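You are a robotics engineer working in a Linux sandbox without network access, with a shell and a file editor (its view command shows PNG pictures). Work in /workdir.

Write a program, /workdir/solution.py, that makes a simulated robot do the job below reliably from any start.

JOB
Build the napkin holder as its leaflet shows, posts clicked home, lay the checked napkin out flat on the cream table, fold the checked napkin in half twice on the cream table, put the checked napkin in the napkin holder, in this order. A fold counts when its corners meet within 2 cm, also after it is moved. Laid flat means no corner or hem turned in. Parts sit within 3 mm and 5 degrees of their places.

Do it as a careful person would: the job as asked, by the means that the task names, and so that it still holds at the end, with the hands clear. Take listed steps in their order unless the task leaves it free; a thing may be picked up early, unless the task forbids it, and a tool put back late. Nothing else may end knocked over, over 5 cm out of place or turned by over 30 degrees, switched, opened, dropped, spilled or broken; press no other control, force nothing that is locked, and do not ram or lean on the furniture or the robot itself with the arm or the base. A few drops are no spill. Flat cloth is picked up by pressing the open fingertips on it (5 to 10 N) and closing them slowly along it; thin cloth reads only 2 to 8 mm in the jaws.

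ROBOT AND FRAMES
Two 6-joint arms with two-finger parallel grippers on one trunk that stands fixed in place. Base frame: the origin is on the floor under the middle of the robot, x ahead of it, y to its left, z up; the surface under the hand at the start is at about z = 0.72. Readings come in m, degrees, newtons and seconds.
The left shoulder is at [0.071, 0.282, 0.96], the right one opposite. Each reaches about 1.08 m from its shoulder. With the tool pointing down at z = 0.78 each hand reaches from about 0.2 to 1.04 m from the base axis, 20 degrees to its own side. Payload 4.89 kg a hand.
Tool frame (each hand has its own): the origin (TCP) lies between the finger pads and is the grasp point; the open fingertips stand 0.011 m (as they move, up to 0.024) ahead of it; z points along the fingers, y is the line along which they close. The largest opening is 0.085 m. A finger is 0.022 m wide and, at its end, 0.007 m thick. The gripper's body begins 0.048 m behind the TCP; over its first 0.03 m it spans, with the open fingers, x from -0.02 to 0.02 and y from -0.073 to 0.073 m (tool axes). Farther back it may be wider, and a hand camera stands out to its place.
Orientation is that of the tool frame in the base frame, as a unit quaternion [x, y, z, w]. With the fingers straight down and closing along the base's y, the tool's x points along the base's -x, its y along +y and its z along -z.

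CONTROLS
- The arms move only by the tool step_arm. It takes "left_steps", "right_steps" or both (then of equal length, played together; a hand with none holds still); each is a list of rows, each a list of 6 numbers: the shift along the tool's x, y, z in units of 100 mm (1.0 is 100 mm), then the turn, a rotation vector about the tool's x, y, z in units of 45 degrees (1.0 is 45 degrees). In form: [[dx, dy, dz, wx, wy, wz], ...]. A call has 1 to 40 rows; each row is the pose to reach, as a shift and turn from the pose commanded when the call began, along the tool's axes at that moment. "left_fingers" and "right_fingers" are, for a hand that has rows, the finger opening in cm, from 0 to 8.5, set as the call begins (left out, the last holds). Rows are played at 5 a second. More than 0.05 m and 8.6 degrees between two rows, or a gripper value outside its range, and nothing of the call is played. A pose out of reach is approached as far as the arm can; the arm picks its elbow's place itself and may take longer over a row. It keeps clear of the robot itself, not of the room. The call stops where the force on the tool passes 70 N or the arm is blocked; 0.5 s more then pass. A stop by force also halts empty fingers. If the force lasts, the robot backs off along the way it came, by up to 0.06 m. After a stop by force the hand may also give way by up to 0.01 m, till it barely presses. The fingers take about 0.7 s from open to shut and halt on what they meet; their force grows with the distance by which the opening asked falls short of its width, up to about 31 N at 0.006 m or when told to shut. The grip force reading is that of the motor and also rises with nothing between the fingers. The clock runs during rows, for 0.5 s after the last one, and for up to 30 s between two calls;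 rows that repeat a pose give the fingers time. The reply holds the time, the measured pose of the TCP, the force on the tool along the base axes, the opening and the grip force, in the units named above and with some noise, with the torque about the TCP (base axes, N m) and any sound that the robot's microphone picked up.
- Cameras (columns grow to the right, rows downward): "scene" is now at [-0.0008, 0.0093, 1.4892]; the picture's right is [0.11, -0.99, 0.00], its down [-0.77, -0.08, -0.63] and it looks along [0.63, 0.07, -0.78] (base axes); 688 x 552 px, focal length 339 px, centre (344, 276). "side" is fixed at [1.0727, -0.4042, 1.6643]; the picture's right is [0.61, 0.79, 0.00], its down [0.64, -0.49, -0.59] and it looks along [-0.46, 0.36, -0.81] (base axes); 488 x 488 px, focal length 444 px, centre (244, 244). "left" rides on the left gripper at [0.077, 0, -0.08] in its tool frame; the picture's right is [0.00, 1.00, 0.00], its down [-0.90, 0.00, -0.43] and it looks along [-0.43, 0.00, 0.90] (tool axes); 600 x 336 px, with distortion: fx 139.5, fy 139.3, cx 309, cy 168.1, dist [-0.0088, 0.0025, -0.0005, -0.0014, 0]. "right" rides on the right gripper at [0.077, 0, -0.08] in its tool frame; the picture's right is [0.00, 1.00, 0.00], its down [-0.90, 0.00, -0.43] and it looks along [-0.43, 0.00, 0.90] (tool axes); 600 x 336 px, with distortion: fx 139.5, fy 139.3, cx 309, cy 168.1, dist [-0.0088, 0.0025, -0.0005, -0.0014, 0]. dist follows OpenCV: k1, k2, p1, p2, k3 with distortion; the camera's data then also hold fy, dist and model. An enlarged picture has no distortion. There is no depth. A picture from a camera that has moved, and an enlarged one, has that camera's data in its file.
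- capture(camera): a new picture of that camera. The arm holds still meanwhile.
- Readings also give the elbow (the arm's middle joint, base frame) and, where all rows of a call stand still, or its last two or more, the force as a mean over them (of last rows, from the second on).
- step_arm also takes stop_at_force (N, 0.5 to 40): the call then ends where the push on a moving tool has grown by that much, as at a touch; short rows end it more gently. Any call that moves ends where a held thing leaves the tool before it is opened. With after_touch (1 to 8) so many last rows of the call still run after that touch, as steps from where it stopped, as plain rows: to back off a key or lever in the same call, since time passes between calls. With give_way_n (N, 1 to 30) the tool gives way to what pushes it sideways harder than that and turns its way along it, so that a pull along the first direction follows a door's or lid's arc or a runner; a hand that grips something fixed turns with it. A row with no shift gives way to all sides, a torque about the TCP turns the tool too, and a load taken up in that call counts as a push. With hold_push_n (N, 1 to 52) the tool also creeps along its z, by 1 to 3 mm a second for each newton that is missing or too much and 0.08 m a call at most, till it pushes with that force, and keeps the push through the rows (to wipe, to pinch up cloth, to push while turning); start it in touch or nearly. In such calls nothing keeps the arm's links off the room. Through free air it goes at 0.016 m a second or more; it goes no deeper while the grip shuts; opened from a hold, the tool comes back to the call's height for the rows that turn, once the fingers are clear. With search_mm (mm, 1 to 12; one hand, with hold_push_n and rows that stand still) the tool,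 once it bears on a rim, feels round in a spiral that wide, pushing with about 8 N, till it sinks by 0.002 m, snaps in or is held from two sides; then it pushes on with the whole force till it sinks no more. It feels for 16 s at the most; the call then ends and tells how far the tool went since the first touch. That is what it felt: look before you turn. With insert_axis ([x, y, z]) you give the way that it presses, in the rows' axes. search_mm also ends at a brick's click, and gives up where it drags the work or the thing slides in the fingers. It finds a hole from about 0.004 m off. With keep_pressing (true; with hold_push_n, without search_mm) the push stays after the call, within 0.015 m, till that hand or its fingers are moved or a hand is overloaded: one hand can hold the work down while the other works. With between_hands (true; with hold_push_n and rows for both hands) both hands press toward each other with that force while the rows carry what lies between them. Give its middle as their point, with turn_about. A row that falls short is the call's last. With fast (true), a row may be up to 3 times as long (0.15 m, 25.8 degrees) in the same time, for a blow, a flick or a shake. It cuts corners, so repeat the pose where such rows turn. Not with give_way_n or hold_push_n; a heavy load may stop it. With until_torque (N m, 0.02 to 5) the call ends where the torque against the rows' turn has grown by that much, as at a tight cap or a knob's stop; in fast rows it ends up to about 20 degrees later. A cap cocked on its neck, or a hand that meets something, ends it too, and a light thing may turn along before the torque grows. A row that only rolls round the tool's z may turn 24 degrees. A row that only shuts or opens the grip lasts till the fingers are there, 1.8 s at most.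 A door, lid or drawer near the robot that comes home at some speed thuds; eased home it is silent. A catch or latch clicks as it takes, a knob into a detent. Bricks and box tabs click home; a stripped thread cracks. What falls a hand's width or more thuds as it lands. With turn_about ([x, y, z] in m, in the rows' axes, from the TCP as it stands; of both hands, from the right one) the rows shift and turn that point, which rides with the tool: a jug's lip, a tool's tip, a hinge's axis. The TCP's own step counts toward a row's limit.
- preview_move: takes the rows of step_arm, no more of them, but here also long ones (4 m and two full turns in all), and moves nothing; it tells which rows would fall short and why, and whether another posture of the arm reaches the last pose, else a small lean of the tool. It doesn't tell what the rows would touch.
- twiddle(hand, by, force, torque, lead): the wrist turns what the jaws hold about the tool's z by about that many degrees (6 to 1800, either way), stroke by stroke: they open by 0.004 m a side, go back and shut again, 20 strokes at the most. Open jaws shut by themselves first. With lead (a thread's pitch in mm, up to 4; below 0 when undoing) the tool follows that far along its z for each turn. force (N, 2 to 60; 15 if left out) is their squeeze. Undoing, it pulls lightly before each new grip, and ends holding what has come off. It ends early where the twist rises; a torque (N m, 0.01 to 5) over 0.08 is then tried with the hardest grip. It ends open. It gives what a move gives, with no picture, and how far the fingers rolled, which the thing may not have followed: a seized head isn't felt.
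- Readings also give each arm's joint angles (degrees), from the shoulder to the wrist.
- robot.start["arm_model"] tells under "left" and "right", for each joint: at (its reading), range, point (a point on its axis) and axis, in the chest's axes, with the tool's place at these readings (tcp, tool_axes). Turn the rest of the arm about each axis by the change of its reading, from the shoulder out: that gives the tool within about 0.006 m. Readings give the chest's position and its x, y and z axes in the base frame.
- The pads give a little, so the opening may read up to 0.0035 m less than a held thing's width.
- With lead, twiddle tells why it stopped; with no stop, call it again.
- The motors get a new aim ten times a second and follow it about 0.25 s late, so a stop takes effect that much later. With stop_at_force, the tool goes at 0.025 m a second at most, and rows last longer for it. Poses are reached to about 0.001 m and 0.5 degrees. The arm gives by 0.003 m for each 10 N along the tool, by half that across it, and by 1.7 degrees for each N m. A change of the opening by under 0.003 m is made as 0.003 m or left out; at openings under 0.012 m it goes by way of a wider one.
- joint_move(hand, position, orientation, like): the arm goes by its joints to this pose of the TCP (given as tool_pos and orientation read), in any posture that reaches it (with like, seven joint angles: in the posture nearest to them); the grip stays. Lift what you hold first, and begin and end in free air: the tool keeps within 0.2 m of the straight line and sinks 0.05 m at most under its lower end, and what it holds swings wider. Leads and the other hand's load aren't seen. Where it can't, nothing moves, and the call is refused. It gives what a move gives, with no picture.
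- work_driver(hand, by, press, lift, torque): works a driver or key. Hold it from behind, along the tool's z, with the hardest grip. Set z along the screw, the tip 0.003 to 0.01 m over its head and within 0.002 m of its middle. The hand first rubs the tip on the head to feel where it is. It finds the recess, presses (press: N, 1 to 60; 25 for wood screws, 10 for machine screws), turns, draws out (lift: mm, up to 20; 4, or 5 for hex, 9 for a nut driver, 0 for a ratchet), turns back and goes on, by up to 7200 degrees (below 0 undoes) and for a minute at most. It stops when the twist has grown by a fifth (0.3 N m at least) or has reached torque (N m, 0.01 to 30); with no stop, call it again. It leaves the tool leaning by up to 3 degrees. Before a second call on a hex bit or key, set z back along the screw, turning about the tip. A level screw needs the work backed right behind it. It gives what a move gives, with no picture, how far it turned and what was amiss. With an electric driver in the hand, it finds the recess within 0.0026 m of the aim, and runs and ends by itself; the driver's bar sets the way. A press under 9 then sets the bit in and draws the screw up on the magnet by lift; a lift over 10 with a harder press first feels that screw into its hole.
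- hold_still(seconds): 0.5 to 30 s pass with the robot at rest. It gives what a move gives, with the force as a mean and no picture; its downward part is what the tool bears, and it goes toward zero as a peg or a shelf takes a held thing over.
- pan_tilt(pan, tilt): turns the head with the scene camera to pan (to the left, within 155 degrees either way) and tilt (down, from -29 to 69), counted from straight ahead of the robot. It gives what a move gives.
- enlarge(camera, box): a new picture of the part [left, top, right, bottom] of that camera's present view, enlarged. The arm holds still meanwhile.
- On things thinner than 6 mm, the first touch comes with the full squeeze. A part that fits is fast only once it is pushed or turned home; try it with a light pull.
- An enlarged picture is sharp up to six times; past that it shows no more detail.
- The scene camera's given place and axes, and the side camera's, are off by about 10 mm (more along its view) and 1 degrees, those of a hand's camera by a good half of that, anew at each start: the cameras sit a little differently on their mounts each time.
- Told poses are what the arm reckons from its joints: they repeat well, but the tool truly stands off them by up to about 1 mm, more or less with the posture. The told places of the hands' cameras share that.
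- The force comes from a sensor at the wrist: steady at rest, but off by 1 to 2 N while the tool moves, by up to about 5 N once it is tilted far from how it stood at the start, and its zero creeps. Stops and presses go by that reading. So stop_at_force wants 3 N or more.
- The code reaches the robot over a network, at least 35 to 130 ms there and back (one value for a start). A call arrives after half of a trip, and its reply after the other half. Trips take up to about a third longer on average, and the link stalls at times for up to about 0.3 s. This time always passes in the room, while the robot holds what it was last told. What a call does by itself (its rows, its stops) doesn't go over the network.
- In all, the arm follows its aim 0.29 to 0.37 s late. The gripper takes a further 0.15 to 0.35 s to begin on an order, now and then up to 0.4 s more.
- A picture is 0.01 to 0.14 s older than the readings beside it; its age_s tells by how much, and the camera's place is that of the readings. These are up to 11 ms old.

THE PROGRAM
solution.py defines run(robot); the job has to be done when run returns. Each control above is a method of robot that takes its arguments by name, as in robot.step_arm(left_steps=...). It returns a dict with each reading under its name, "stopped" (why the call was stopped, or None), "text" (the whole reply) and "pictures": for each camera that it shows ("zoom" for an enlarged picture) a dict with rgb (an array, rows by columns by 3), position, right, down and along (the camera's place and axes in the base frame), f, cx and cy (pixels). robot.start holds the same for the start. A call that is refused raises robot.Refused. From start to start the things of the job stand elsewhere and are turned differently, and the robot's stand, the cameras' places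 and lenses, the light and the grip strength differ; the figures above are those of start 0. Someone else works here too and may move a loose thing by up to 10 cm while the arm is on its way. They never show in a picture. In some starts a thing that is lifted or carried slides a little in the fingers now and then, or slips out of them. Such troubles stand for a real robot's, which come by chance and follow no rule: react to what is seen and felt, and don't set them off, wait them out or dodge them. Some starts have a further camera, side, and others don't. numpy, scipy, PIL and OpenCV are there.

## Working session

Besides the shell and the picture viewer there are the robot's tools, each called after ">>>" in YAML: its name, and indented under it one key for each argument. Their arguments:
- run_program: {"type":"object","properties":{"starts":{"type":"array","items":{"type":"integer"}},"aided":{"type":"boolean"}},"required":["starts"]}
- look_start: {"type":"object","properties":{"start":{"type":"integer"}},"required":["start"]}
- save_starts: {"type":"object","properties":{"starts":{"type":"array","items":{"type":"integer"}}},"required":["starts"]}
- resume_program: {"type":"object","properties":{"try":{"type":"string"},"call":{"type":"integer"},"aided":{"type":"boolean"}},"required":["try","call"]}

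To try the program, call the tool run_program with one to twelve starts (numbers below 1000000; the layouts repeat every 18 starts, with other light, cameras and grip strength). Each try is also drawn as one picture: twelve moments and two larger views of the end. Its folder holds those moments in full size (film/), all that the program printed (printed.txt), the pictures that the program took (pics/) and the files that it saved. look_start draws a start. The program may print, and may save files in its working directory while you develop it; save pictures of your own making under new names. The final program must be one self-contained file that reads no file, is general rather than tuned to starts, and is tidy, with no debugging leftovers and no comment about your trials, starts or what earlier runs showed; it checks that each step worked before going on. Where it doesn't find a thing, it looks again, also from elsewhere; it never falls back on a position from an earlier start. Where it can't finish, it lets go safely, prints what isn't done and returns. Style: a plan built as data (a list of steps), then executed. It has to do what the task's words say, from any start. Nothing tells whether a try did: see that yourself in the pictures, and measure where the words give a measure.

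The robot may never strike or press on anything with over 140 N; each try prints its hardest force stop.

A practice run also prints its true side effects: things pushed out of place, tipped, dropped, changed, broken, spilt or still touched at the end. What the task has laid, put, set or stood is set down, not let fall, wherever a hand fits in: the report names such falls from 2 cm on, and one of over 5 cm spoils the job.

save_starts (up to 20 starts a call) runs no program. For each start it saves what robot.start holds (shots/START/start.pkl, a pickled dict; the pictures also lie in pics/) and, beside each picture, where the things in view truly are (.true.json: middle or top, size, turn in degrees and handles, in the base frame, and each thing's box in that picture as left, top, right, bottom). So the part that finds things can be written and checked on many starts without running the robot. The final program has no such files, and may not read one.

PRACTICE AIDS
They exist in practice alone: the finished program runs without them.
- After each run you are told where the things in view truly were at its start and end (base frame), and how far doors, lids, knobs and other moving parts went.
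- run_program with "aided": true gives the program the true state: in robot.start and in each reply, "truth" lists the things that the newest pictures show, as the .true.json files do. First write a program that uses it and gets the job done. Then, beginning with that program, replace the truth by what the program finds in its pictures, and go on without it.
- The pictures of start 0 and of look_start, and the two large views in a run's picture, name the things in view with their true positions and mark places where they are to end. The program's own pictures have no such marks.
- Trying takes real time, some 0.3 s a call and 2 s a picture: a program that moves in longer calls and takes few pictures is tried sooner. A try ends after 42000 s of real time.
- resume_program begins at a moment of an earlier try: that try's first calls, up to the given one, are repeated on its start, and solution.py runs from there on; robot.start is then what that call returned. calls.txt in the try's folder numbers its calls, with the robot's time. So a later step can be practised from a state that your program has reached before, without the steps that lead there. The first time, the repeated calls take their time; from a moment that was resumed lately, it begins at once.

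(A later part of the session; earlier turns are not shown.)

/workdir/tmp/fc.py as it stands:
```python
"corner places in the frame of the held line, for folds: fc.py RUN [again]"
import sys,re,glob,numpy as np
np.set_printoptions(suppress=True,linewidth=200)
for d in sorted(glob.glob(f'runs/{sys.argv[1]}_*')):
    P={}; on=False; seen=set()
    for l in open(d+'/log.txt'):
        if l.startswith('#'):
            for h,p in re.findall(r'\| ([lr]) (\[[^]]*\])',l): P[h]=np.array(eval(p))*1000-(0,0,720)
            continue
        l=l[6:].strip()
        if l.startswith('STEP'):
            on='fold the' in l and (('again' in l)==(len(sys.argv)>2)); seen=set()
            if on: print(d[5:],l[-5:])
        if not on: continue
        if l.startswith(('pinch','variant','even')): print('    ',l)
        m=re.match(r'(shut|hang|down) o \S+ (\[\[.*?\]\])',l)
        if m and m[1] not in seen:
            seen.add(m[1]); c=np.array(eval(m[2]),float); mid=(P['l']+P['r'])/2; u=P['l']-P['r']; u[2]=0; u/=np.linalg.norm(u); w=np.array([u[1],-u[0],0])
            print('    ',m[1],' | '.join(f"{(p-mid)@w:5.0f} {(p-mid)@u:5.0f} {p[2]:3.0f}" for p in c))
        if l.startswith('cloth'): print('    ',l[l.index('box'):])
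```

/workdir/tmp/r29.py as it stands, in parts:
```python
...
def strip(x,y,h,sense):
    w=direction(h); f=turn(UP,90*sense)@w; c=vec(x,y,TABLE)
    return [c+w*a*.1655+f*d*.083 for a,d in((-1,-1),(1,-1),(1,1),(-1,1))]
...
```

View /workdir/tmp/out.png

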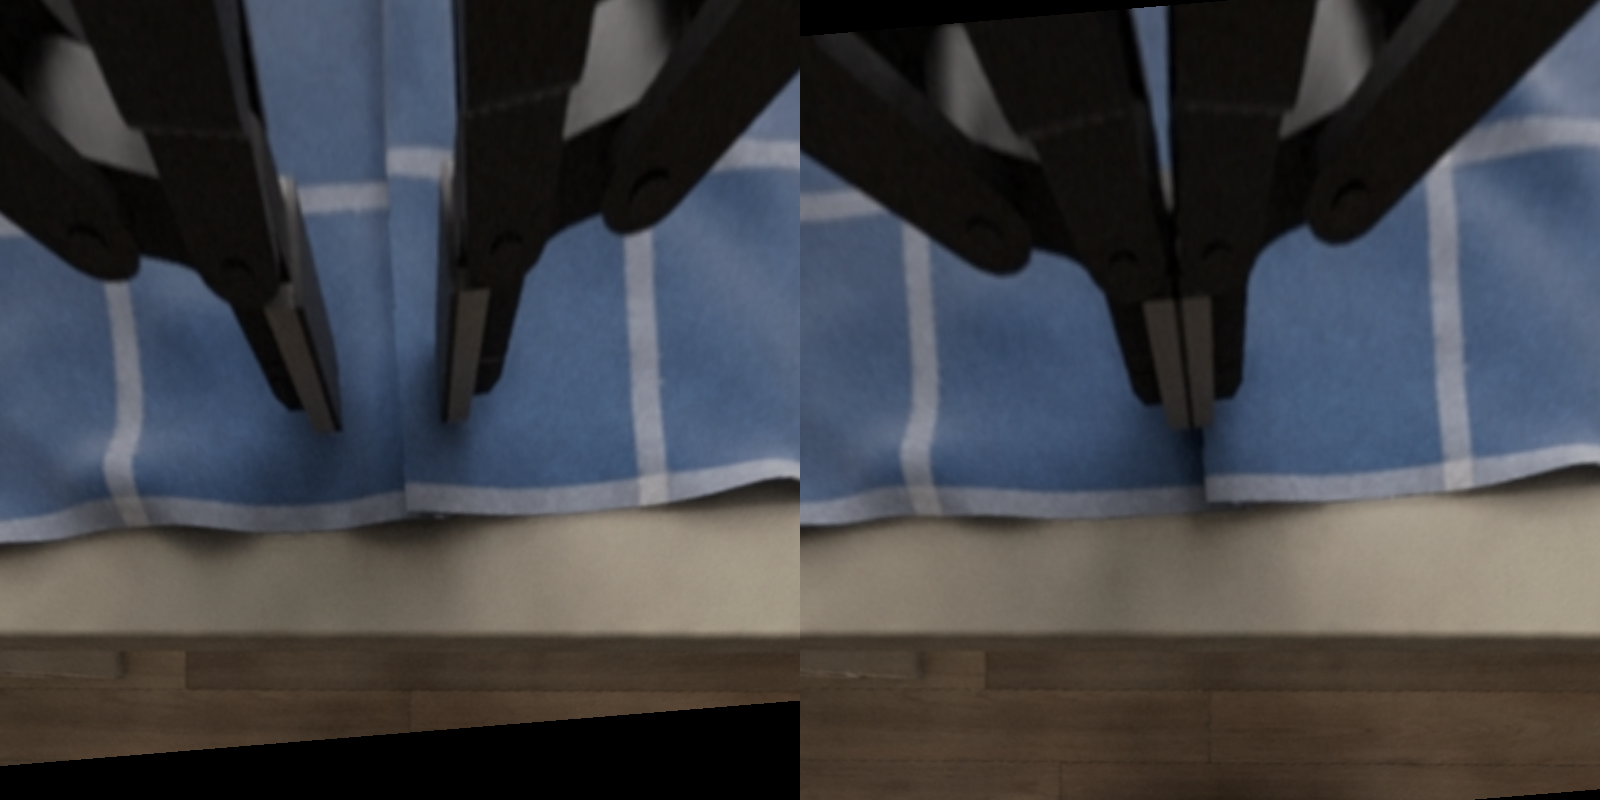

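```bash
cd /workdir && cat > tmp/ft.py <<'E'
"one line per fold / stow attempt"
import sys,re,glob
for run in sys.argv[2:]:
  for d in sorted(glob.glob(f'runs/{run}_*')):
    on=False; last=''; cur=None
    def short(l):
        m=re.search(r'box=(\S+).* top=(\S+).* d=(\[.*\]) z=(\[.*\])',l)
        if not m: return re.search(r'box=(\S+)',l)[1]
        dd=[v for v in eval(m[3]) if v<150]
        return f"{m[1].replace('0.','')} {dd if len(dd)<6 else max(dd)} z{max(eval(m[4]))}"
    for l in open(d+'/log.txt'):
        if l.startswith('#'): continue
        l=l[6:].strip()
        if l.startswith('STEP'):
            if cur and cur['p']: print(d[5:].replace('_start',' '),cur['b'],cur['v'],cur['p'],cur['e'],'-> X')
            on=re.search(sys.argv[1],l); cur=dict(b=last,v='',p='',e='',h='') if on else None
        if l.startswith('cloth'):
            last=short(l)
            if cur and cur['p']: print(d[5:].replace('_start',' '),cur['b'],cur['v'],cur['p'],cur['e'],cur['h'],'->',last); cur=None
            elif cur: cur['b']=last
        if cur:
            if l.startswith('variant'): cur['v']+=' '.join(l.split()[2:])+' '
            if l.startswith('pinch'): cur['p']=' '.join(f'{1000*a:.1f}/{b:.0f}' for a,b in eval(l[6:]))
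            if l.startswith('even'): cur['e']=str([[None if x is None else round(x) for x in r] for r in eval(l[5:l.index(']]')+2])]).replace(' ','')
            if l.startswith('hang o'): cur['h']='hz'+str([c[2] for c in eval(l[l.index('[['):l.index(']]')+2])]).replace(' ','')
E
python3 tmp/ft.py 'in half \d' 060 062 063 064; echo; python3 tmp/ft.py 'half again' 060 062 063 064; echo;  python3 tmp/ft.py 'put the' 059 060 062 063
```

```text
060 72 339x334 [] z14  7.6/38 2.0/31  hz[29,46,44,46] -> 338x163 [11, 8] z9
060 77 338x334 [] z10  2.1/33 9.7/38  hz[43,19,44,36] -> 354x178 [43, 38] z11
062 89 341x333 [] z16  2.3/24 2.0/32  hz[39,52,49,45] -> 340x167 [18, 11] z18
062 92 341x337 [] z7  2.1/27 2.1/34  hz[47,46,42,43] -> 339x169 [6, 9] z12
062 93 337x336 [] z19  2.0/19 2.0/20  hz[40,42,38,46] -> 341x169 [8, 29] z24
063 100 334x333 [] z4 0.08  2.0/24 2.0/31 [[2,7],[3,4]] hz[53,44,69,60] -> 337x168 [19, 9] z5
063 101 338x334 [] z6 0.08  2.5/31 2.8/25 [[-5,3],[-11,3]] hz[57,53,58,57] -> 342x156 [11, 13] z7
063 101 337x336 [] z4 0.08  2.8/26 2.5/41 [[-7,3],[-6,3]] hz[73,46,57,62] -> 343x158 [16, 15] z7
063 102 336x334 [] z7 0.06  2.3/26 4.1/31 [[0,5],[0,12]] hz[49,42,44,45] -> 339x160 [1, 9] z5
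063 105 339x338 [] z5 0.06  2.0/44 2.0/34 [[0,6],[-1,6]] hz[41,43,42,39] -> 340x171 [5, 6] z6
063 107 335x333 [] z12 0.08  1.9/26 1.9/23 [[10,3],[0,3]] hz[51,62,56,46] -> 339x172 [13, 14] z8
063 96 343x331 [] z5 0.08  2.4/20 2.9/26 [[1,8],[0,8]] hz[67,40,61,54] -> 339x159 [16, 17] z5
063 96 335x333 [] z13 0.06  2.4/32 1.9/32 [[9,-1],[6,0]] hz[52,51,43,47] -> 338x167 [9, 8] z9
063 97 346x334 [] z9 0.08  2.1/19 2.9/26 [[16,10],[4,8]] hz[53,59,45,39] -> 344x168 [10, 14] z9
063 98 334x333 [] z20 0.06  2.1/35 2.3/32 [[-7,11],[4,-1]] hz[45,50,45,40] -> 338x167 [26, 15] z9
063 99 338x335 [] z8 0.06  8.1/22 2.3/19 [[8,8],[2,4]] hz[31,40,40,34] -> 336x168 [4, 8] z8
063 99 337x334 [] z4 0.06  2.0/17 2.0/31 [[0,5],[1,4]] hz[48,48,41,41] -> 336x168 [8, 16] z16
064 108 339x332 [] z10  1.9/31 1.9/30 [[9,2],[8,1]] hz[32,36,41,49] -> 340x165 [8, 15] z12
064 109 336x332 [] z7  2.2/32 1.9/32 [[7,2],[8,2]] hz[46,46,44,41] -> 341x166 [4, 9] z8
064 111 337x329 [] z5  10.0/28 1.9/28 [[12,11],[2,7]] -> X
064 111 333x333 [] z5  1.9/28 1.9/28 [[0,8],[2,6]] hz[35,36,41,36] -> 339x168 [8, 9] z2
064 112 337x334 [] z8  2.1/36 2.1/36 [[0,9],[12,9]] hz[53,45,42,36] -> 340x168 [7, 5] z3
064 113 339x337 [] z5  2.0/33 0.0/27 [[0,7],[16,17]] -> X
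064 113 338x336 [] z4  2.0/33 2.0/32 [[1,8],[2,8]] hz[38,45,49,35] -> 343x166 [10, 2] z1
064 114 342x331 [] z14  2.0/43 1.6/42 [[0,9],[1,7]] hz[46,43,42,44] -> 342x164 [8, 8] z2
064 115 336x332 [] z15  2.0/41 8.8/34 [[3,7],[15,12]] -> X
064 115 333x332 [] z15  1.6/36 1.6/40 [[7,3],[8,1]] hz[38,42,4,34] -> 348x182 [20, 40] z17
064 116 339x336 [] z4  1.9/42 1.9/42 [[10,-2],[6,2]] hz[41,43,45,39] -> 338x166 [2, 6] z8
064 117 335x334 [] z10  2.1/23 2.1/22 [[16,15],[16,6]] hz[4,31,44,33] -> 340x176 [20, 32] z6
064 119 336x336 [] z10  2.0/26 2.0/26 [[9,0],[5,10]] hz[29,34,33,43] -> 338x164 [4, 20] z14

060 72 338x163 [11, 8] z9  2.8/40 2.8/40  hz[48,40,41,52] -> 172x171 32 z7
060 77 354x178 [43, 38] z11  2.5/40 2.5/40  hz[24,64,29,34] -> 189x186 55 z12
062 89 339x168 [18, 11] z18 14  2.9/29 2.9/16  hz[26,43,49,43] -> 180x173 31 z22
062 92 335x175 [5, 8] z12 14  2.8/11 5.5/7  hz[34,39,41,14] -> 193x173 57 z14
062 93 341x168 [8, 29] z24 14  2.7/30 2.7/27  hz[27,40,46,52] -> 185x183 42 z6
063 100 337x168 [19, 9] z5  9.5/29 2.7/31 [[8,6],[-1,4]] hz[1,26,53,41] -> 198x191 77 z1
063 101 342x156 [11, 13] z7  9.2/40 7.6/37 [[6,8],[9,12]] hz[1,1,54,44] -> 219x196 114 z4
063 101 343x158 [16, 15] z7  3.1/34 3.1/40 [[6,10],[4,-2]] hz[58,63,57,17] -> 199x192 80 z11
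063 102 339x160 [1, 9] z5  9.6/30 2.9/34 [[5,6],[2,-4]] hz[23,38,56,42] -> 197x171 56 z6
063 105 340x171 [5, 6] z6  2.7/19 3.2/44 [[2,10],[3,0]] hz[53,51,45,60] -> 176x175 25 z5
063 107 339x172 [13, 14] z8  9.2/28 3.0/31 [[8,7],[7,4]] hz[39,17,25,54] -> 200x189 70 z8
063 96 339x159 [16, 17] z5  9.1/32 3.1/32 [[8,8],[0,6]] hz[31,53,61,50] -> 184x160 27 z4
063 96 338x167 [9, 8] z9  3.1/32 2.9/31 [[8,4],[None,3]] hz[28,45,62,57] -> 189x174 49 z7
063 97 344x168 [10, 14] z9  2.9/35 2.9/33 [[12,2],[1,2]] hz[40,43,60,43] -> 173x167 40 z3
063 98 338x167 [26, 15] z9  6.7/4 10.1/35 [[8,5],[10,7]] hz[1,25,55,45] -> 215x208 109 z1
063 99 336x168 [4, 8] z8  10.0/31 2.3/29 [[6,11],[4,-1]] hz[17,19,59,42] -> 192x180 66 z5
063 99 336x168 [8, 16] z16  2.3/31 58.4/6 [[13,2],[-6,-2]] -> X
064 108 340x165 [8, 15] z12  2.9/30 2.4/30 [[9,1],[14,10]] hz[34,18,37,46] -> 184x184 50 z15
064 109 341x166 [4, 9] z8  3.0/32 3.0/32 [[6,8],[2,8]] hz[41,37,39,41] -> 170x168 12 z10
064 111 339x168 [8, 9] z2  5.6/28 3.0/28 [[4,16],[6,9]] -> X
064 111 321x172 [5, 5] z1  4.1/28 2.2/28 [[None,None],[5,6]] -> X
064 112 340x168 [7, 5] z3  2.9/35 2.9/36 [[8,15],[10,1]] hz[23,35,30,25] -> 173x170 12 z5
064 113 343x166 [10, 2] z1  3.5/33 2.0/33 [[10,1],[8,2]] -> X
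064 114 342x164 [8, 8] z2  2.3/43 2.3/43 [[None,15],[7,14]] hz[29,27,25,36] -> 173x170 16 z4
064 115 348x182 [20, 40] z17  2.0/40 2.0/41 [[13,-7],[16,8]] -> X
064 115 320x183 [21, 40] z18  2.7/41 2.4/41 [[-11,-17],[7,1]] hz[45,7,70,58] -> 204x188 70 z20
064 116 338x166 [2, 6] z8  2.4/42 1.9/41 [[3,8],[10,15]] -> X
064 117 340x176 [20, 32] z6  2.8/23 8.5/20 [[8,9],[10,4]] -> X
064 119 340x166 [4, 20] z15  9.9/25 3.1/26 [[5,None],[-1,8]] -> X
064 119 331x174 [4, 20] z14  2.7/26 3.7/25 [[-6,None],[0,7]] hz[30,34,37,50] -> 183x178 39 z5

059 59 186x184 24 z3  2.7/13  hz[74,67,76,66] -> 200x190 19 z16
060 72 172x171 32 z7  4.4/12  hz[65,65,66,70] -> 189x174 37 z30
060 77 189x186 55 z12  2.9/28  hz[62,80,82,71] -> 189x187 47 z14
062 89 184x174 33 z20  2.0/22  hz[0,17,36,1] -> 178x177 61 z58
062 92 192x175 57 z14  3.2/11  hz[41,30,43,13] -> 180x167 44 z26
062 93 187x182 45 z6  3.1/7  hz[2,1,7,20] -> 173x163 34 z33
063 102 197x171 56 z6  2.9/15  hz[15,13,64,35] -> 191x179 66 z18
063 105 176x175 25 z5  2.4/43  hz[38,33,24,11] -> 178x168 23 z19
063 96 184x160 27 z4  2.9/32  hz[3,30,41,16] -> 183x154 40 z16
063 97 173x167 40 z3  2.9/17  hz[15,12,14,15] -> 170x168 50 z20
063 99 192x180 66 z5  2.3/30  hz[1,1,13,22] -> 178x169 57 z18
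```

```bash
cd /workdir && python3 tmp/fc.py 063 again | grep -v "down\|variant" | sed -E 's/ across.*//; s/open=\S+ top=\S+//' | cut -c1-100 | awk '/pinch|even/{printf "%s",$0; next} /^063/{printf "%s",$0; next} {print}' | sed 's/     shut/\n     shut/'; S=250 python3 tmp/f2m.py 064 108
```

```text
063_start100  1848     pinch [(0.0095, 28.9), (0.0027, 31.3)]     even [[7.6, 5.8], [-1.4, 4.3]]
     shut   137    65   1 |  -121    78   1 |  -127    62   4 |   129    59   4
     hang    28   -12   1 |   -17    24  26 |   -14    60  53 |    15    39  41
     box=0.198x0.191   d=[41, 59, 10, 67, 77, 51] z=[1, 1, 1, 1]
063_start101  1445     pinch [(0.0092, 40.4), (0.0076, 36.6)]     even [[5.5, 8.3], [8.9, 12.2]]
     shut  -146    62   7 |   122    73   1 |   128    71   2 |  -134    69   1
     hang   -39     5   1 |    13   -19   1 |     9    69  54 |     3    58  44
     box=0.219x0.196   d=[35, 114, 23, 87, 104, 103] z=[1, 0, 4, 1]
063_start101  2839     pinch [(0.0031, 33.5), (0.0031, 40.1)]     even [[6.5, 10.1], [4.2, -2.4]]
     shut  -117   -97   2 |   122   -79   3 |   122   -63   1 |  -139   -61  12
     hang    -4   -98  58 |     9   -74  63 |    11   -60  57 |   -14   -34  17
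     box=0.199x0.192   d=[25, 30, 54, 80, 43, 80] z=[1, 1, 2, 11]
063_start102  2017     pinch [(0.0096, 29.6), (0.0029, 33.6)]     even [[5.2, 5.9], [2.1, -3.6]]
     shut  -144    55   3 |   128    65   1 |   127    67   1 |  -131    56   4
     hang   -13    20  23 |    10    38  38 |    14    57  56 |   -13    42  42
     box=0.197x0.171   d=[14, 45, 26, 32, 56, 23] z=[6, 3, 3, 1]
063_start105  2094     pinch [(0.0027, 18.8), (0.0032, 43.5)]     even [[1.8, 10.4], [3.4, 0.3]]
     shut  -118   -98   3 |  -109   -96   1 |   131   -76   7 |   125   -81   5
     hang   -12   -96  53 |    -8   -85  51 |    12   -72  45 |     3   -85  60
     box=0.176x0.175   d=[6, 21, 25, 15, 24, 11] z=[5, 1, 1, 1]
063_start107  1662     pinch [(0.0092, 28.2), (0.003, 30.9)]     even [[7.8, 7.3], [7.4, 4.2]]
     shut   138    78   1 |   137    63   1 |  -133    63   1 |  -129    75   8
     hang     4    67  40 |     2    13  17 |    -9    33  25 |   -18    69  54
     box=0.200x0.189   d=[67, 23, 49, 9, 45, 70] z=[1, 2, 1, 8]
063_start96  2302     pinch [(0.0091, 32.0), (0.0031, 32.0)]     even [[8.0, 7.6], [-0.4, 6.0]]
     shut   147   -66   1 |  -117   -87   1 |  -121   -74   1 |   129   -77   5
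     hang     4   -79  31 |    -2   -82  53 |    -6   -77  61 |    14   -85  50
     box=0.184x0.160   d=[21, 6, 17, 27, 23, 12] z=[3, 4, 4, 1]
063_start96  4230     pinch [(0.0031, 32.1), (0.0029, 31.3)]     even [[8.4, 4.2], [None, 2.6]]
     shut   145    63   1 |   133    69   4 |  -122    69   9 |  -124    70   1
     hang    10    40  28 |    12    39  45 |   -18    71  62 |    -3    69  57
     box=0.189x0.174   d=[26, 45, 8, 45, 49, 43] z=[3, 0, 7, 1]
063_start97  1683     pinch [(0.0029, 35.0), (0.0029, 32.9)]     even [[12.4, 2.2], [0.8, 2.0]]
     shut   133    65   1 |   139    59   3 |  -123    67   9 |  -138    67   1
     hang     8    57  40 |    23    49  42 |   -16    66  60 |     6    54  43
     box=0.173x0.167   d=[9, 40, 36, 14, 35, 9] z=[1, 3, 1, 1]
063_start98  1745     pinch [(0.0067, 3.6), (0.0101, 34.9)]     even [[7.9, 4.9], [9.7, 6.6]]
     shut   150   -73   4 |  -105   -65   1 |  -128   -73  10 |   136   -79   9
     hang    34    31   1 |    -4     2  25 |   -11   -67  55 |    14   -58  45
     box=0.215x0.208   d=[21, 89, 13, 96, 109, 77] z=[1, 1, 1, 1]
063_start99  1966     pinch [(0.01, 30.8), (0.0023, 29.3)]     even [[5.9, 11.3], [3.8, -0.8]]
     shut  -139    67   1 |   133    64   1 |   127    70   6 |  -136    62   9
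     hang     0    34  17 |    18    26  19 |    14    74  59 |    -7    56  42
     box=0.192x0.180   d=[16, 66, 28, 30, 57, 40] z=[1, 5, 1, 5]
063_start99  5438     pinch [(0.0023, 30.9), (0.0584, 5.6)]     even [[13.2, 1.8], [-6.1, -1.7]]
     shut   119   -94  14 |  -116   -83   2 |  -123   -83   3 |   125   -80  13
063_start99  5681     box=0.290x0.172   d=[262, 8, 278, 14, 270, 270] z=[9, 2, 3, 12]
```

```bash
cd /workdir && python3 - <<'E'
import glob,cv2,numpy as np
ims=[]
for s,k in ((108,2),(109,2),(111,4),(112,2),(113,4),(114,2),(116,2),(119,2)):
    d=f'runs/064_start{s}/'
    for f in sorted(glob.glob(d+'s*_tent.jpg'))[k:k+2]:
        i=cv2.imread(f)[90:270,130:350]; i=cv2.resize(i,None,fx=2,fy=2,interpolation=cv2.INTER_CUBIC)
        i=np.clip(255*(i/255.)**.7,0,255).astype(np.uint8)
        cv2.putText(i,f[14:23],(3,14),0,.5,(0,0,255),1); ims.append(i)
cv2.imwrite('tmp/out.png',np.vstack([np.hstack(ims[k:k+4]) for k in range(0,16,4)]))
E
```

```text
(no output)
```

View /workdir/tmp/out.png

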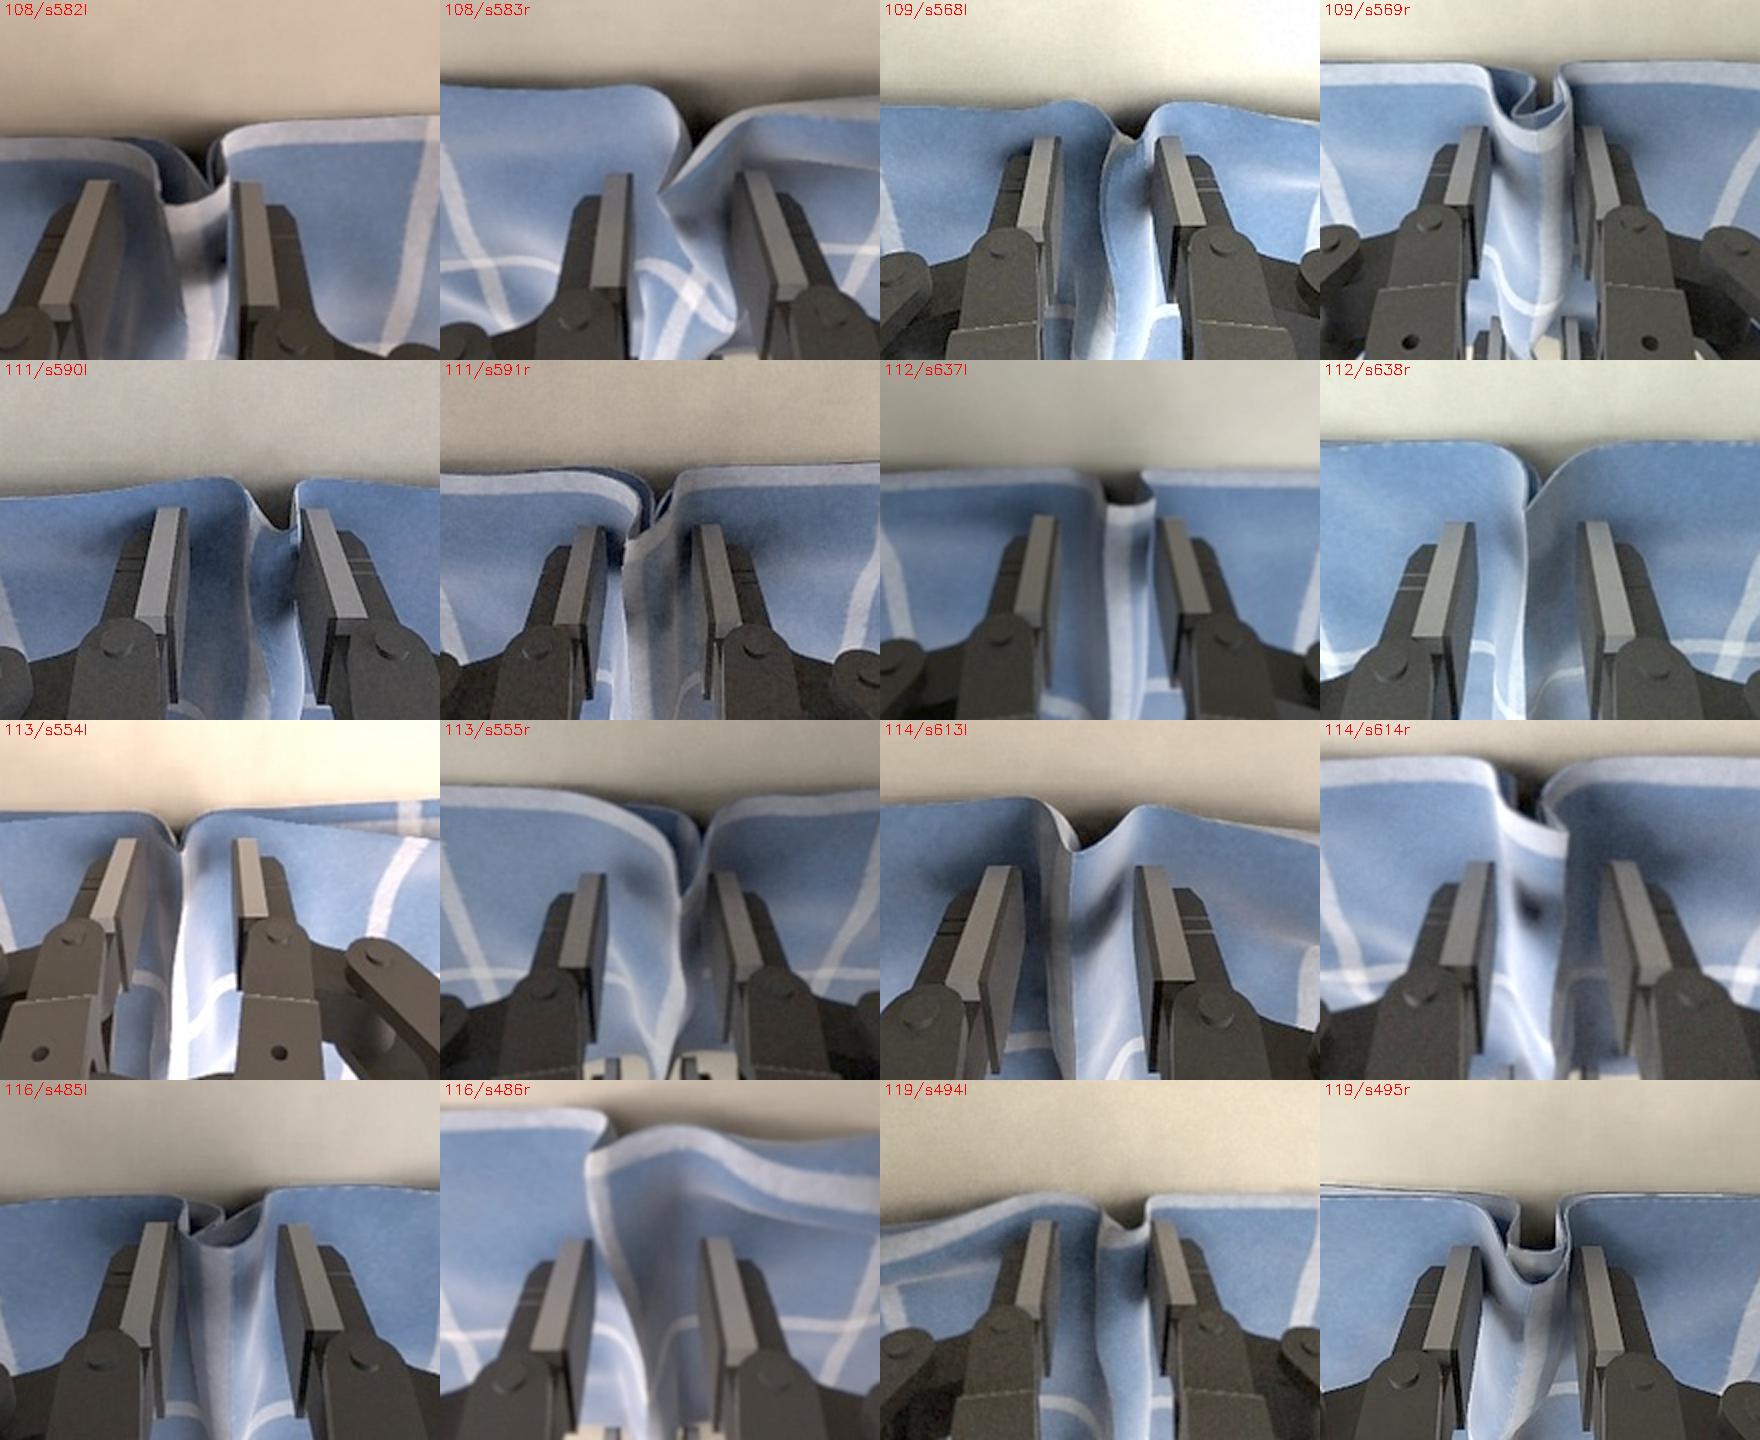

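```bash
cd /workdir; wc -l src/*.py solution.py; cat src/fold.py
```

```text
   291 src/bench.py
   513 src/build.py
    74 src/cl0.py
    52 src/cl1.py
   542 src/cloth.py
   244 src/core.py
    50 src/d1.py
   138 src/dev.py
    82 src/dev0.py
    21 src/e1.py
    24 src/e10.py
    18 src/e11.py
    19 src/e12.py
    40 src/e13.py
    37 src/e14.py
    27 src/e15.py
    42 src/e16.py
    38 src/e17.py
    42 src/e18.py
    31 src/e19.py
    16 src/e2.py
    48 src/e20.py
    16 src/e21.py
    79 src/e22.py
     5 src/e23.py
    59 src/e24.py
    98 src/e25.py
   102 src/e26.py
    12 src/e27.py
    80 src/e28.py
     8 src/e29.py
    26 src/e3.py
    17 src/e4.py
    19 src/e5.py
    14 src/e6.py
    36 src/e7.py
    35 src/e8.py
    17 src/e9.py
    72 src/eye.py
    92 src/face.py
   158 src/find.py
   156 src/fit.py
   376 src/flat.py
   290 src/fold.py
   341 src/hands.py
    14 src/m1.py
    14 src/m2.py
    66 src/main.py
   147 src/outline.py
    75 src/page.py
    84 src/room.py
    34 src/rs.py
  2888 solution.py
  7819 total


# ---------------------------------------------------------------- folding the napkin

FIRM, HALF, BUNCHED = 14, 0.156, 0.0045
# Stops as (way from the middle of the folded napkin's place, height, share of the lean).
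LANDING = ((-0.17, 0.18, 0), (-0.16, 0.142, 0), (-0.065, 0.103, 0), (0.018, 0.027, 0.57), (0.048, 0.008, 1))
LEAVING = ((0.088, 0.024, 0.85), (0.09, 0.12, 0.3))
Fold = collections.namedtuple("Fold", "cost holds tools spin way centre lean")


def line_pinches(bench, ends, acrosses, gaps=(0.012,)):
    """The ways for both hands to raise a small, even pleat at the two ends of a line."""
    return two_handed(bench, [Hold(end, across, STILL, 0.062, 0.026) for end, across in zip(ends, acrosses)], gaps)


def swinging(bench, tools, place, spin, height, spread=0.0):
    """The stops that carry the hanging napkin to that place and turn it on the way."""
    start = held_line(tools)[0]
    for share in np.linspace(0, 1, 2 + int(abs(spin) / 25))[:-1]:
        yield swung(bench, tools, start + share * (at_height(place, TABLE) - start) + UP * height, share * spin, spread=spread)


def fold_course(bench, plan, tools, spread=0.0):
    """The stops that hang the halves up, those that draw them onto the table, the front one underneath, and those
    that take the open fingers off them."""
    def along(path):
        return (swung(bench, tools, plan.centre + plan.way * s + UP * z, plan.spin, plan.way, plan.lean * leaned, spread)
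                for s, z, leaned in path)

    return swinging(bench, tools, plan.centre + plan.way * LANDING[0][0], plan.spin, 0.18, spread), along(LANDING), along(LEAVING)


def best_fold(bench, starts, width, sequel):
    """The cheapest fold that the arms can do, or None. `starts` holds (cost, holds, tools, front); `sequel` tells the cost
    of the next step for a napkin that was drawn that way onto that place."""
    blocks, plans, known, best = bench.blocks(), [], {}, None
    for angle, x, y in itertools.product(range(0, 360, 30), (0, -0.04, -0.08, 0.05), (0, -0.05, 0.06, 0.12)):
        way, centre = direction(angle), bench.spot + vec(x, y, 0)
        foot = rim_of(centre + way * LANDING[0][0], way, 0, width)
        if min(clearance(bench, rim_of(centre, way, HALF + 0.01, width), blocks[1:]), leeway(foot, blocks[1:])) > 0.01:
            for (cost, holds, tools, front), lean in itertools.product(starts, (35, 20)):
                spin = wrap(angle - heading(front))
                if abs(spin) < 115:
                    cost += 2 * norm(centre - bench.spot) + abs(spin) / 200 + abs(wrap(angle, 90)) / 200 + (35 - lean) / 20
                    plans.append(Fold(cost, holds, tools, spin, way, centre, lean))
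    for plan in sorted(plans, key=lambda plan: plan.cost):
        if best is not None and plan.cost > best.cost - 0.1:
            break
        key = id(plan.centre)
        if plan.cost + known.get(key, 0) < (best.cost if best else np.inf) and passes(
                bench, plan.tools, itertools.chain(*fold_course(bench, plan, plan.tools)), blocks):
            if key not in known:
                known[key] = sequel(plan.centre, plan.way)
            if plan.cost + known[key] < (best.cost if best else np.inf):
                best = plan._replace(cost=plan.cost + known[key])
    return best


def first_fold(bench, napkin):
    """The plan for the first fold. A corner that curls up could get tucked in if its half landed underneath."""
    starts, curls = [], [max(0, gap - 0.002) for gap, _, _ in napkin.gaps()[:4]]
    for k in range(2):
        a, b, c, d = np.roll(napkin.corners, -k, 0)
        ends = np.array([a + b, d + c]) / 2
        inward = unit(ends[1] - ends[0]) * 0.03
        front = np.cross(UP, inward) * np.sign(np.cross(UP, inward) @ (b - a))
        risks = max(curls[k + 1], curls[k + 2]), max(curls[k], curls[k - 1])
        for cost, holds, tools in line_pinches(bench, ends + (inward, -inward), (unit(b - a), unit(c - d)), (0.012, 0.07)):
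            starts += [(0.5 * cost + 60 * risk, holds, tools, front * sense) for risk, sense in zip(risks, (1, -1))]

    def sequel(centre, way):
        pinches = line_pinches(bench, centre + np.outer((1, -1), way) * (HALF / 2 - 0.015), [np.cross(UP, way)] * 2)
        return 2 * max(0.05, min((cost for cost, _, _ in pinches), default=np.inf) - 0.7)

    return best_fold(bench, starts, SIDE, sequel)


def second_fold(bench, napkin):
    middle, long, short = napkin.box()
    ends = np.array([np.mean([napkin.edge(middle + short * k, long * sense) for k in (-0.3, 0.3)], axis=0) for sense in (1, -1)])
    edges = np.array([napkin.edge(ends.mean(0), short * sense) for sense in (1, -1)])
    inward, across = unit(edges[1] - edges[0]) * 0.012, unit(ends[0] - ends[1])
    starts = [(0.7 * cost, holds, tools, np.cross(UP, inward) * sense)
              for cost, holds, tools in line_pinches(bench, edges + (inward, -inward), (across, across)) for sense in (1, -1)]

    def sequel(centre, way):
        plan = best_stowing(bench, centre + way * (HALF / 2 + 0.02), way)
        return np.inf if plan is None else max(0.1, plan.cost - 1.1)

    return best_fold(bench, starts, SIDE / 2, sequel)


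def last_fold(bench, napkin):
    """Where the middle of the quartered napkin's newest fold would lie if it lay flat, and the way in which it faces."""
    middle, long, short = napkin.box()
    front = unit(min((long, -long, short, -short), key=lambda side: unit(side) @ bench.hems[-1]))
    return max(napkin.edge(middle, front), napkin.edge(middle, -front) + front * SIDE / 2, key=lambda edge: edge @ front), front


def stripe_offset(view, point, across, along):
    """How far from the point, along `across`, the clearest white stripe lies, or None; it is looked at over the stretch `along`."""
    offsets = np.arange(-0.024, 0.0245, 0.001)
    places = point + np.outer(offsets, across)[:, None] + np.outer(np.linspace(0, 1, 15), along)
    profile = ndimage.gaussian_filter1d(np.median(view.sample(view.project(places), view.logs[..., 0]), axis=1), 1.5)
    ridge = profile[7:-7] - np.maximum(profile[:-14], profile[14:])
    weights = np.maximum(ridge - ridge.max() / 2, 0)
    return float(offsets[7:-7] @ weights / weights.sum()) if ridge.max() > 0.12 else None


def centred(bench, napkin, hand, tool, hold):
    """The tool pose moved along its closing line, so that the stripe along the napkin's middle lies midway between the fingers."""
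    inward = unit(napkin.middle - hold.point)
    offset = stripe_offset(bench.eyes[hand].look(area(hold.point, 0.06, 0)), hold.point, hold.across, inward * 0.025)
    note('centred', hand, offset)
    if offset is None:
        raise Trouble("the napkin's middle stripe does not show where it should")
    return shifted(tool, hold.across * offset)


def take_fold(bench, napkin, plan):
    """Pinch all the napkin's layers as the plan says; tells the ways in which its open sides will face once it is turned."""
    if plan is None:
        raise Spoilt("the napkin does not lie as it should, or not within reach")
    tools, holds, hems = plan.tools, plan.holds, bench.hems
    dbg_plan('fold', tools)
    note('plan', round(plan.cost, 2), 'spin', round(plan.spin), 'way', round(heading(plan.way)))
    hover(bench, tools, holds)
    check_unmoved(bench, next(iter(tools)), napkin)
    if len(hems) < 2:
        tools = {hand: centred(bench, napkin, hand, tool, holds[hand]) for hand, tool in tools.items()}
    # Coming down on a slant, the fingertips lay the edge of the first fold over outward.
    caught = pinch(bench, tools, holds, FIRM if hems else PUSH, -hems[0] * 0.012 if len(hems) == 1 else STILL)
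    dbg_even(bench, napkin, holds)
    dbg_hands(bench, 'shut', list(tools))
    if not caught or not all(TWO_LAYERS * bool(hems) < bench.rig.opening(hand) < BUNCHED for hand in tools):
        iron_out(bench, list(tools), napkin.middle)
        raise Trouble("the fingers did not catch all the layers")
    bench.hems = []
    return [turn(UP, plan.spin) @ hem for hem in hems]


def fold(bench, napkin, plan, stretch):
    """Pinch up the middle line, so that the halves hang together, and draw them onto the table."""
    hems, tools = take_fold(bench, napkin, plan), present(bench, HANDS)
    carry(bench, [next(fold_course(bench, plan, tools)[0])], 0.12)
    lifting, landing, leaving = map(list, fold_course(bench, plan, tools, draw_taut(bench, stretch)))
    dbg_hands(bench, 'hang', HANDS[:1 + len(hems)])
    bench.napkin, bench.trail = plan.centre, -plan.way
    carry(bench, lifting[1:] + landing, 0.1)
    dbg_hands(bench, 'down', HANDS[:1])
    release(bench, 0.022, leaving)
    bench.hems = hems + [-plan.way]
    lift_off(bench, HANDS)
    return see_napkin(bench)


def halved(bench, napkin):
    return len(bench.hems) == 1 and napkin.measures(SIDE, SIDE / 2, OVER)


def quartered(bench, napkin):
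    return len(bench.hems) == 2 and napkin.measures(SIDE / 2, SIDE / 2, OVER)


OVER = 0.04


def fold_once(bench):
    napkin = last_seen(bench)
    bench.seen = fold(bench, napkin, first_fold(bench, napkin) if napkin.flat else None, 0.01)
    if not halved(bench, bench.seen):
        raise Spoilt("the halves do not meet")


def fold_again(bench):
    """Where the hands cannot work on the halved napkin side by side, it is first turned to lie lengthwise."""
    napkin = last_seen(bench)
    plan = second_fold(bench, napkin) if halved(bench, napkin) else None
    askew = wrap(heading(napkin.box()[1]), 180)
    if halved(bench, napkin) and (plan is None or plan.cost > 1.3 and abs(askew) > 20):
        turn_napkin(bench, napkin, bench.spot, -askew)
        napkin = see_napkin(bench)
        plan = second_fold(bench, napkin) if halved(bench, napkin) else None
    bench.seen = fold(bench, napkin, plan, 0.004)
    if not quartered(bench, bench.seen):
        raise Spoilt("the quarters do not meet")


# ---------------------------------------------------------------- putting it away

# Stops as (way from the holder's middle, height, lean).
OVER_WALL = ((-0.165, 0.205, 0), (-0.165, 0.158, 0), (-0.1, 0.145, 10), (-0.04, 0.105, 20))
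INTO_HOLDER = ((0.01, 0.06, 20), (0.042, 0.032, 15), (0.056, 0.022, 6))
OUT_OF_HOLDER = ((0.064, 0.034, 4), (0.076, 0.066, 0), (0.076, 0.14, 0))
Stowing = collections.namedtuple("Stowing", "cost holds tools spin way shift")


def edge_pinches(bench, edge, front):
    """The ways to turn up the edge that faces `front`, as (cost, holds, tools). The layers keep together best in two hands.
    The outer finger has to reach down to the table while the inner one stands on the cloth."""
    middle, *ends = (Hold(edge - front * 0.014 + np.cross(UP, front) * side, front, -front * 0.029, 0.058) for side in (0, 0.064, -0.064))
    ways = two_handed(bench, ends, (0.012, 0.045)) + [(cost + 4, {hand: middle}, tools) for hand in HANDS
                                                      for cost, tools in takes(bench, {hand: middle})]
    return [(cost, holds, {hand: touching(ground(bench, apply(tool, UP * tip_reach(middle.bite))), leaning(front, 3) @ tool[:3, :3], middle.bite)
                           for hand, tool in tools.items()}) for cost, holds, tools in ways]


def stow_course(bench, plan, tools):
    """The stops that hang the folded napkin up and draw it over the holder's side, which bends its end back, those that
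    lay it down, and those that take the open fingers off it."""
    def along(path):
        return (swung(bench, tools, middle + plan.way * s + UP * z, plan.spin, plan.way, lean, slack=30) for s, z, lean in path)

    middle = at_height(bench.holder[:3, 3], TABLE)
    lifting = swinging(bench, tools, middle + plan.way * OVER_WALL[0][0], plan.spin, OVER_WALL[0][1])
    return itertools.chain(lifting, along(OVER_WALL)), along(INTO_HOLDER), along(OUT_OF_HOLDER)


def with_holder_slid(bench, shift):
    imagined = copy.copy(bench)
    imagined.holder = shifted(bench.holder, shift)
    return imagined


def holder_shifts(bench, rim):
    """The ways to slide the holder toward the robot's middle that keep it on the table and off the napkin."""
    yield STILL
    for x, y in itertools.product((0, -0.04, -0.08, -0.11), (0.06, 0.12, 0.17, 0.22, 0.27)):
        slid = with_holder_slid(bench, vec(x, y, 0))
        plate = rim_of(slid.holder[:3, 3], slid.holder[:3, 0], *SLAB.half[:2] * 2)
        if min(inside(bench.table, plate).min() + 0.02, leeway(plate, bench.fixtures()[1:])) > 0.003 and not on_holder(slid, rim, 0.03).any():
            yield vec(x, y, 0)


def best_stowing(bench, edge, front, may_slide=True):
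    """The cheapest way to take the napkin by its last fold, whose middle lies at `edge` and faces `front`, into the holder."""
    plans, rim = [], rim_of(edge - front * SIDE / 4, front, SIDE / 2, SIDE / 2)
    for (cost, holds, tools), k, shift in itertools.product(
            edge_pinches(bench, edge, front), range(4), holder_shifts(bench, rim) if may_slide else [STILL]):
        way = direction(heading(bench.holder[:3, 0]) + 90 * k)
        stretch = max(norm((bench.holder[:3, 3] + shift + way * 0.07 - bench.rig.arms[hand].root)[:2]) for hand in tools)
        # Other things may lie close behind the holder and to its right.
        spin, crowded = wrap(heading(way) - heading(front)), max(0, way[1], -way[0])
        if abs(spin) < 115:
            cost += abs(spin) / 200 + 1.5 * crowded + 0.15 * np.count_nonzero(shift) + norm(shift) + 6 * max(0, stretch - 0.91)
            plans.append(Stowing(cost, holds, tools, spin, way, shift))

    def feasible(plan):
        slid, shut = with_holder_slid(bench, plan.shift), dragged(plan.tools, plan.holds)
        stops = itertools.chain([raised(plan.tools, 0.1), plan.tools, shut], *stow_course(slid, plan, shut))
        return passes(slid, plan.tools, stops, slid.blocks())

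    return next(filter(feasible, sorted(plans, key=lambda plan: plan.cost)), None)


def stowed(bench, napkin):
    return quartered(bench, napkin) and on_holder(bench, napkin.rim, -0.015).all()


def fetch_holder(bench):
    """Slide the holder back to where both hands reach it."""
    napkin = last_seen(bench)
    plan = best_stowing(bench, *last_fold(bench, napkin)) if quartered(bench, napkin) else None
    note('plan fetch', plan and (round(plan.cost, 2), plan.shift))
    if plan is None or not plan.shift.any():
        return check_holder(bench)
    for seat, way in ((NEAR_SLAT, AHEAD), (LEFT_SLAT, LEFT)):
        if plan.shift @ way:
            pull_holder(bench, seat, plan.shift * way)


def put_away(bench):
    """Take the napkin by its last fold, where all its layers turn up together, and lay it in the holder."""
    fetch_holder(bench)
    napkin = see_napkin(bench)
    plan = best_stowing(bench, *last_fold(bench, napkin), may_slide=False) if quartered(bench, napkin) else None
    hems, hands = take_fold(bench, napkin, plan), list(plan.tools)
    lifting, landing, leaving = map(list, stow_course(bench, plan, present(bench, hands)))
    carry(bench, lifting, 0.1)
    dbg_hands(bench, 'hang', hands)
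    bench.napkin = at_height(bench.holder[:3, 3], TABLE)
    carry(bench, landing, 0.025, stop_at_force=15)
    dbg_hands(bench, 'in', hands)
    release(bench, 0.022, leaving)
    bench.hems = hems
    lift_off(bench, hands)
    if not stowed(bench, see_napkin(bench)):
        raise Spoilt("the napkin does not lie neatly in the holder")
    dbg_again()
```

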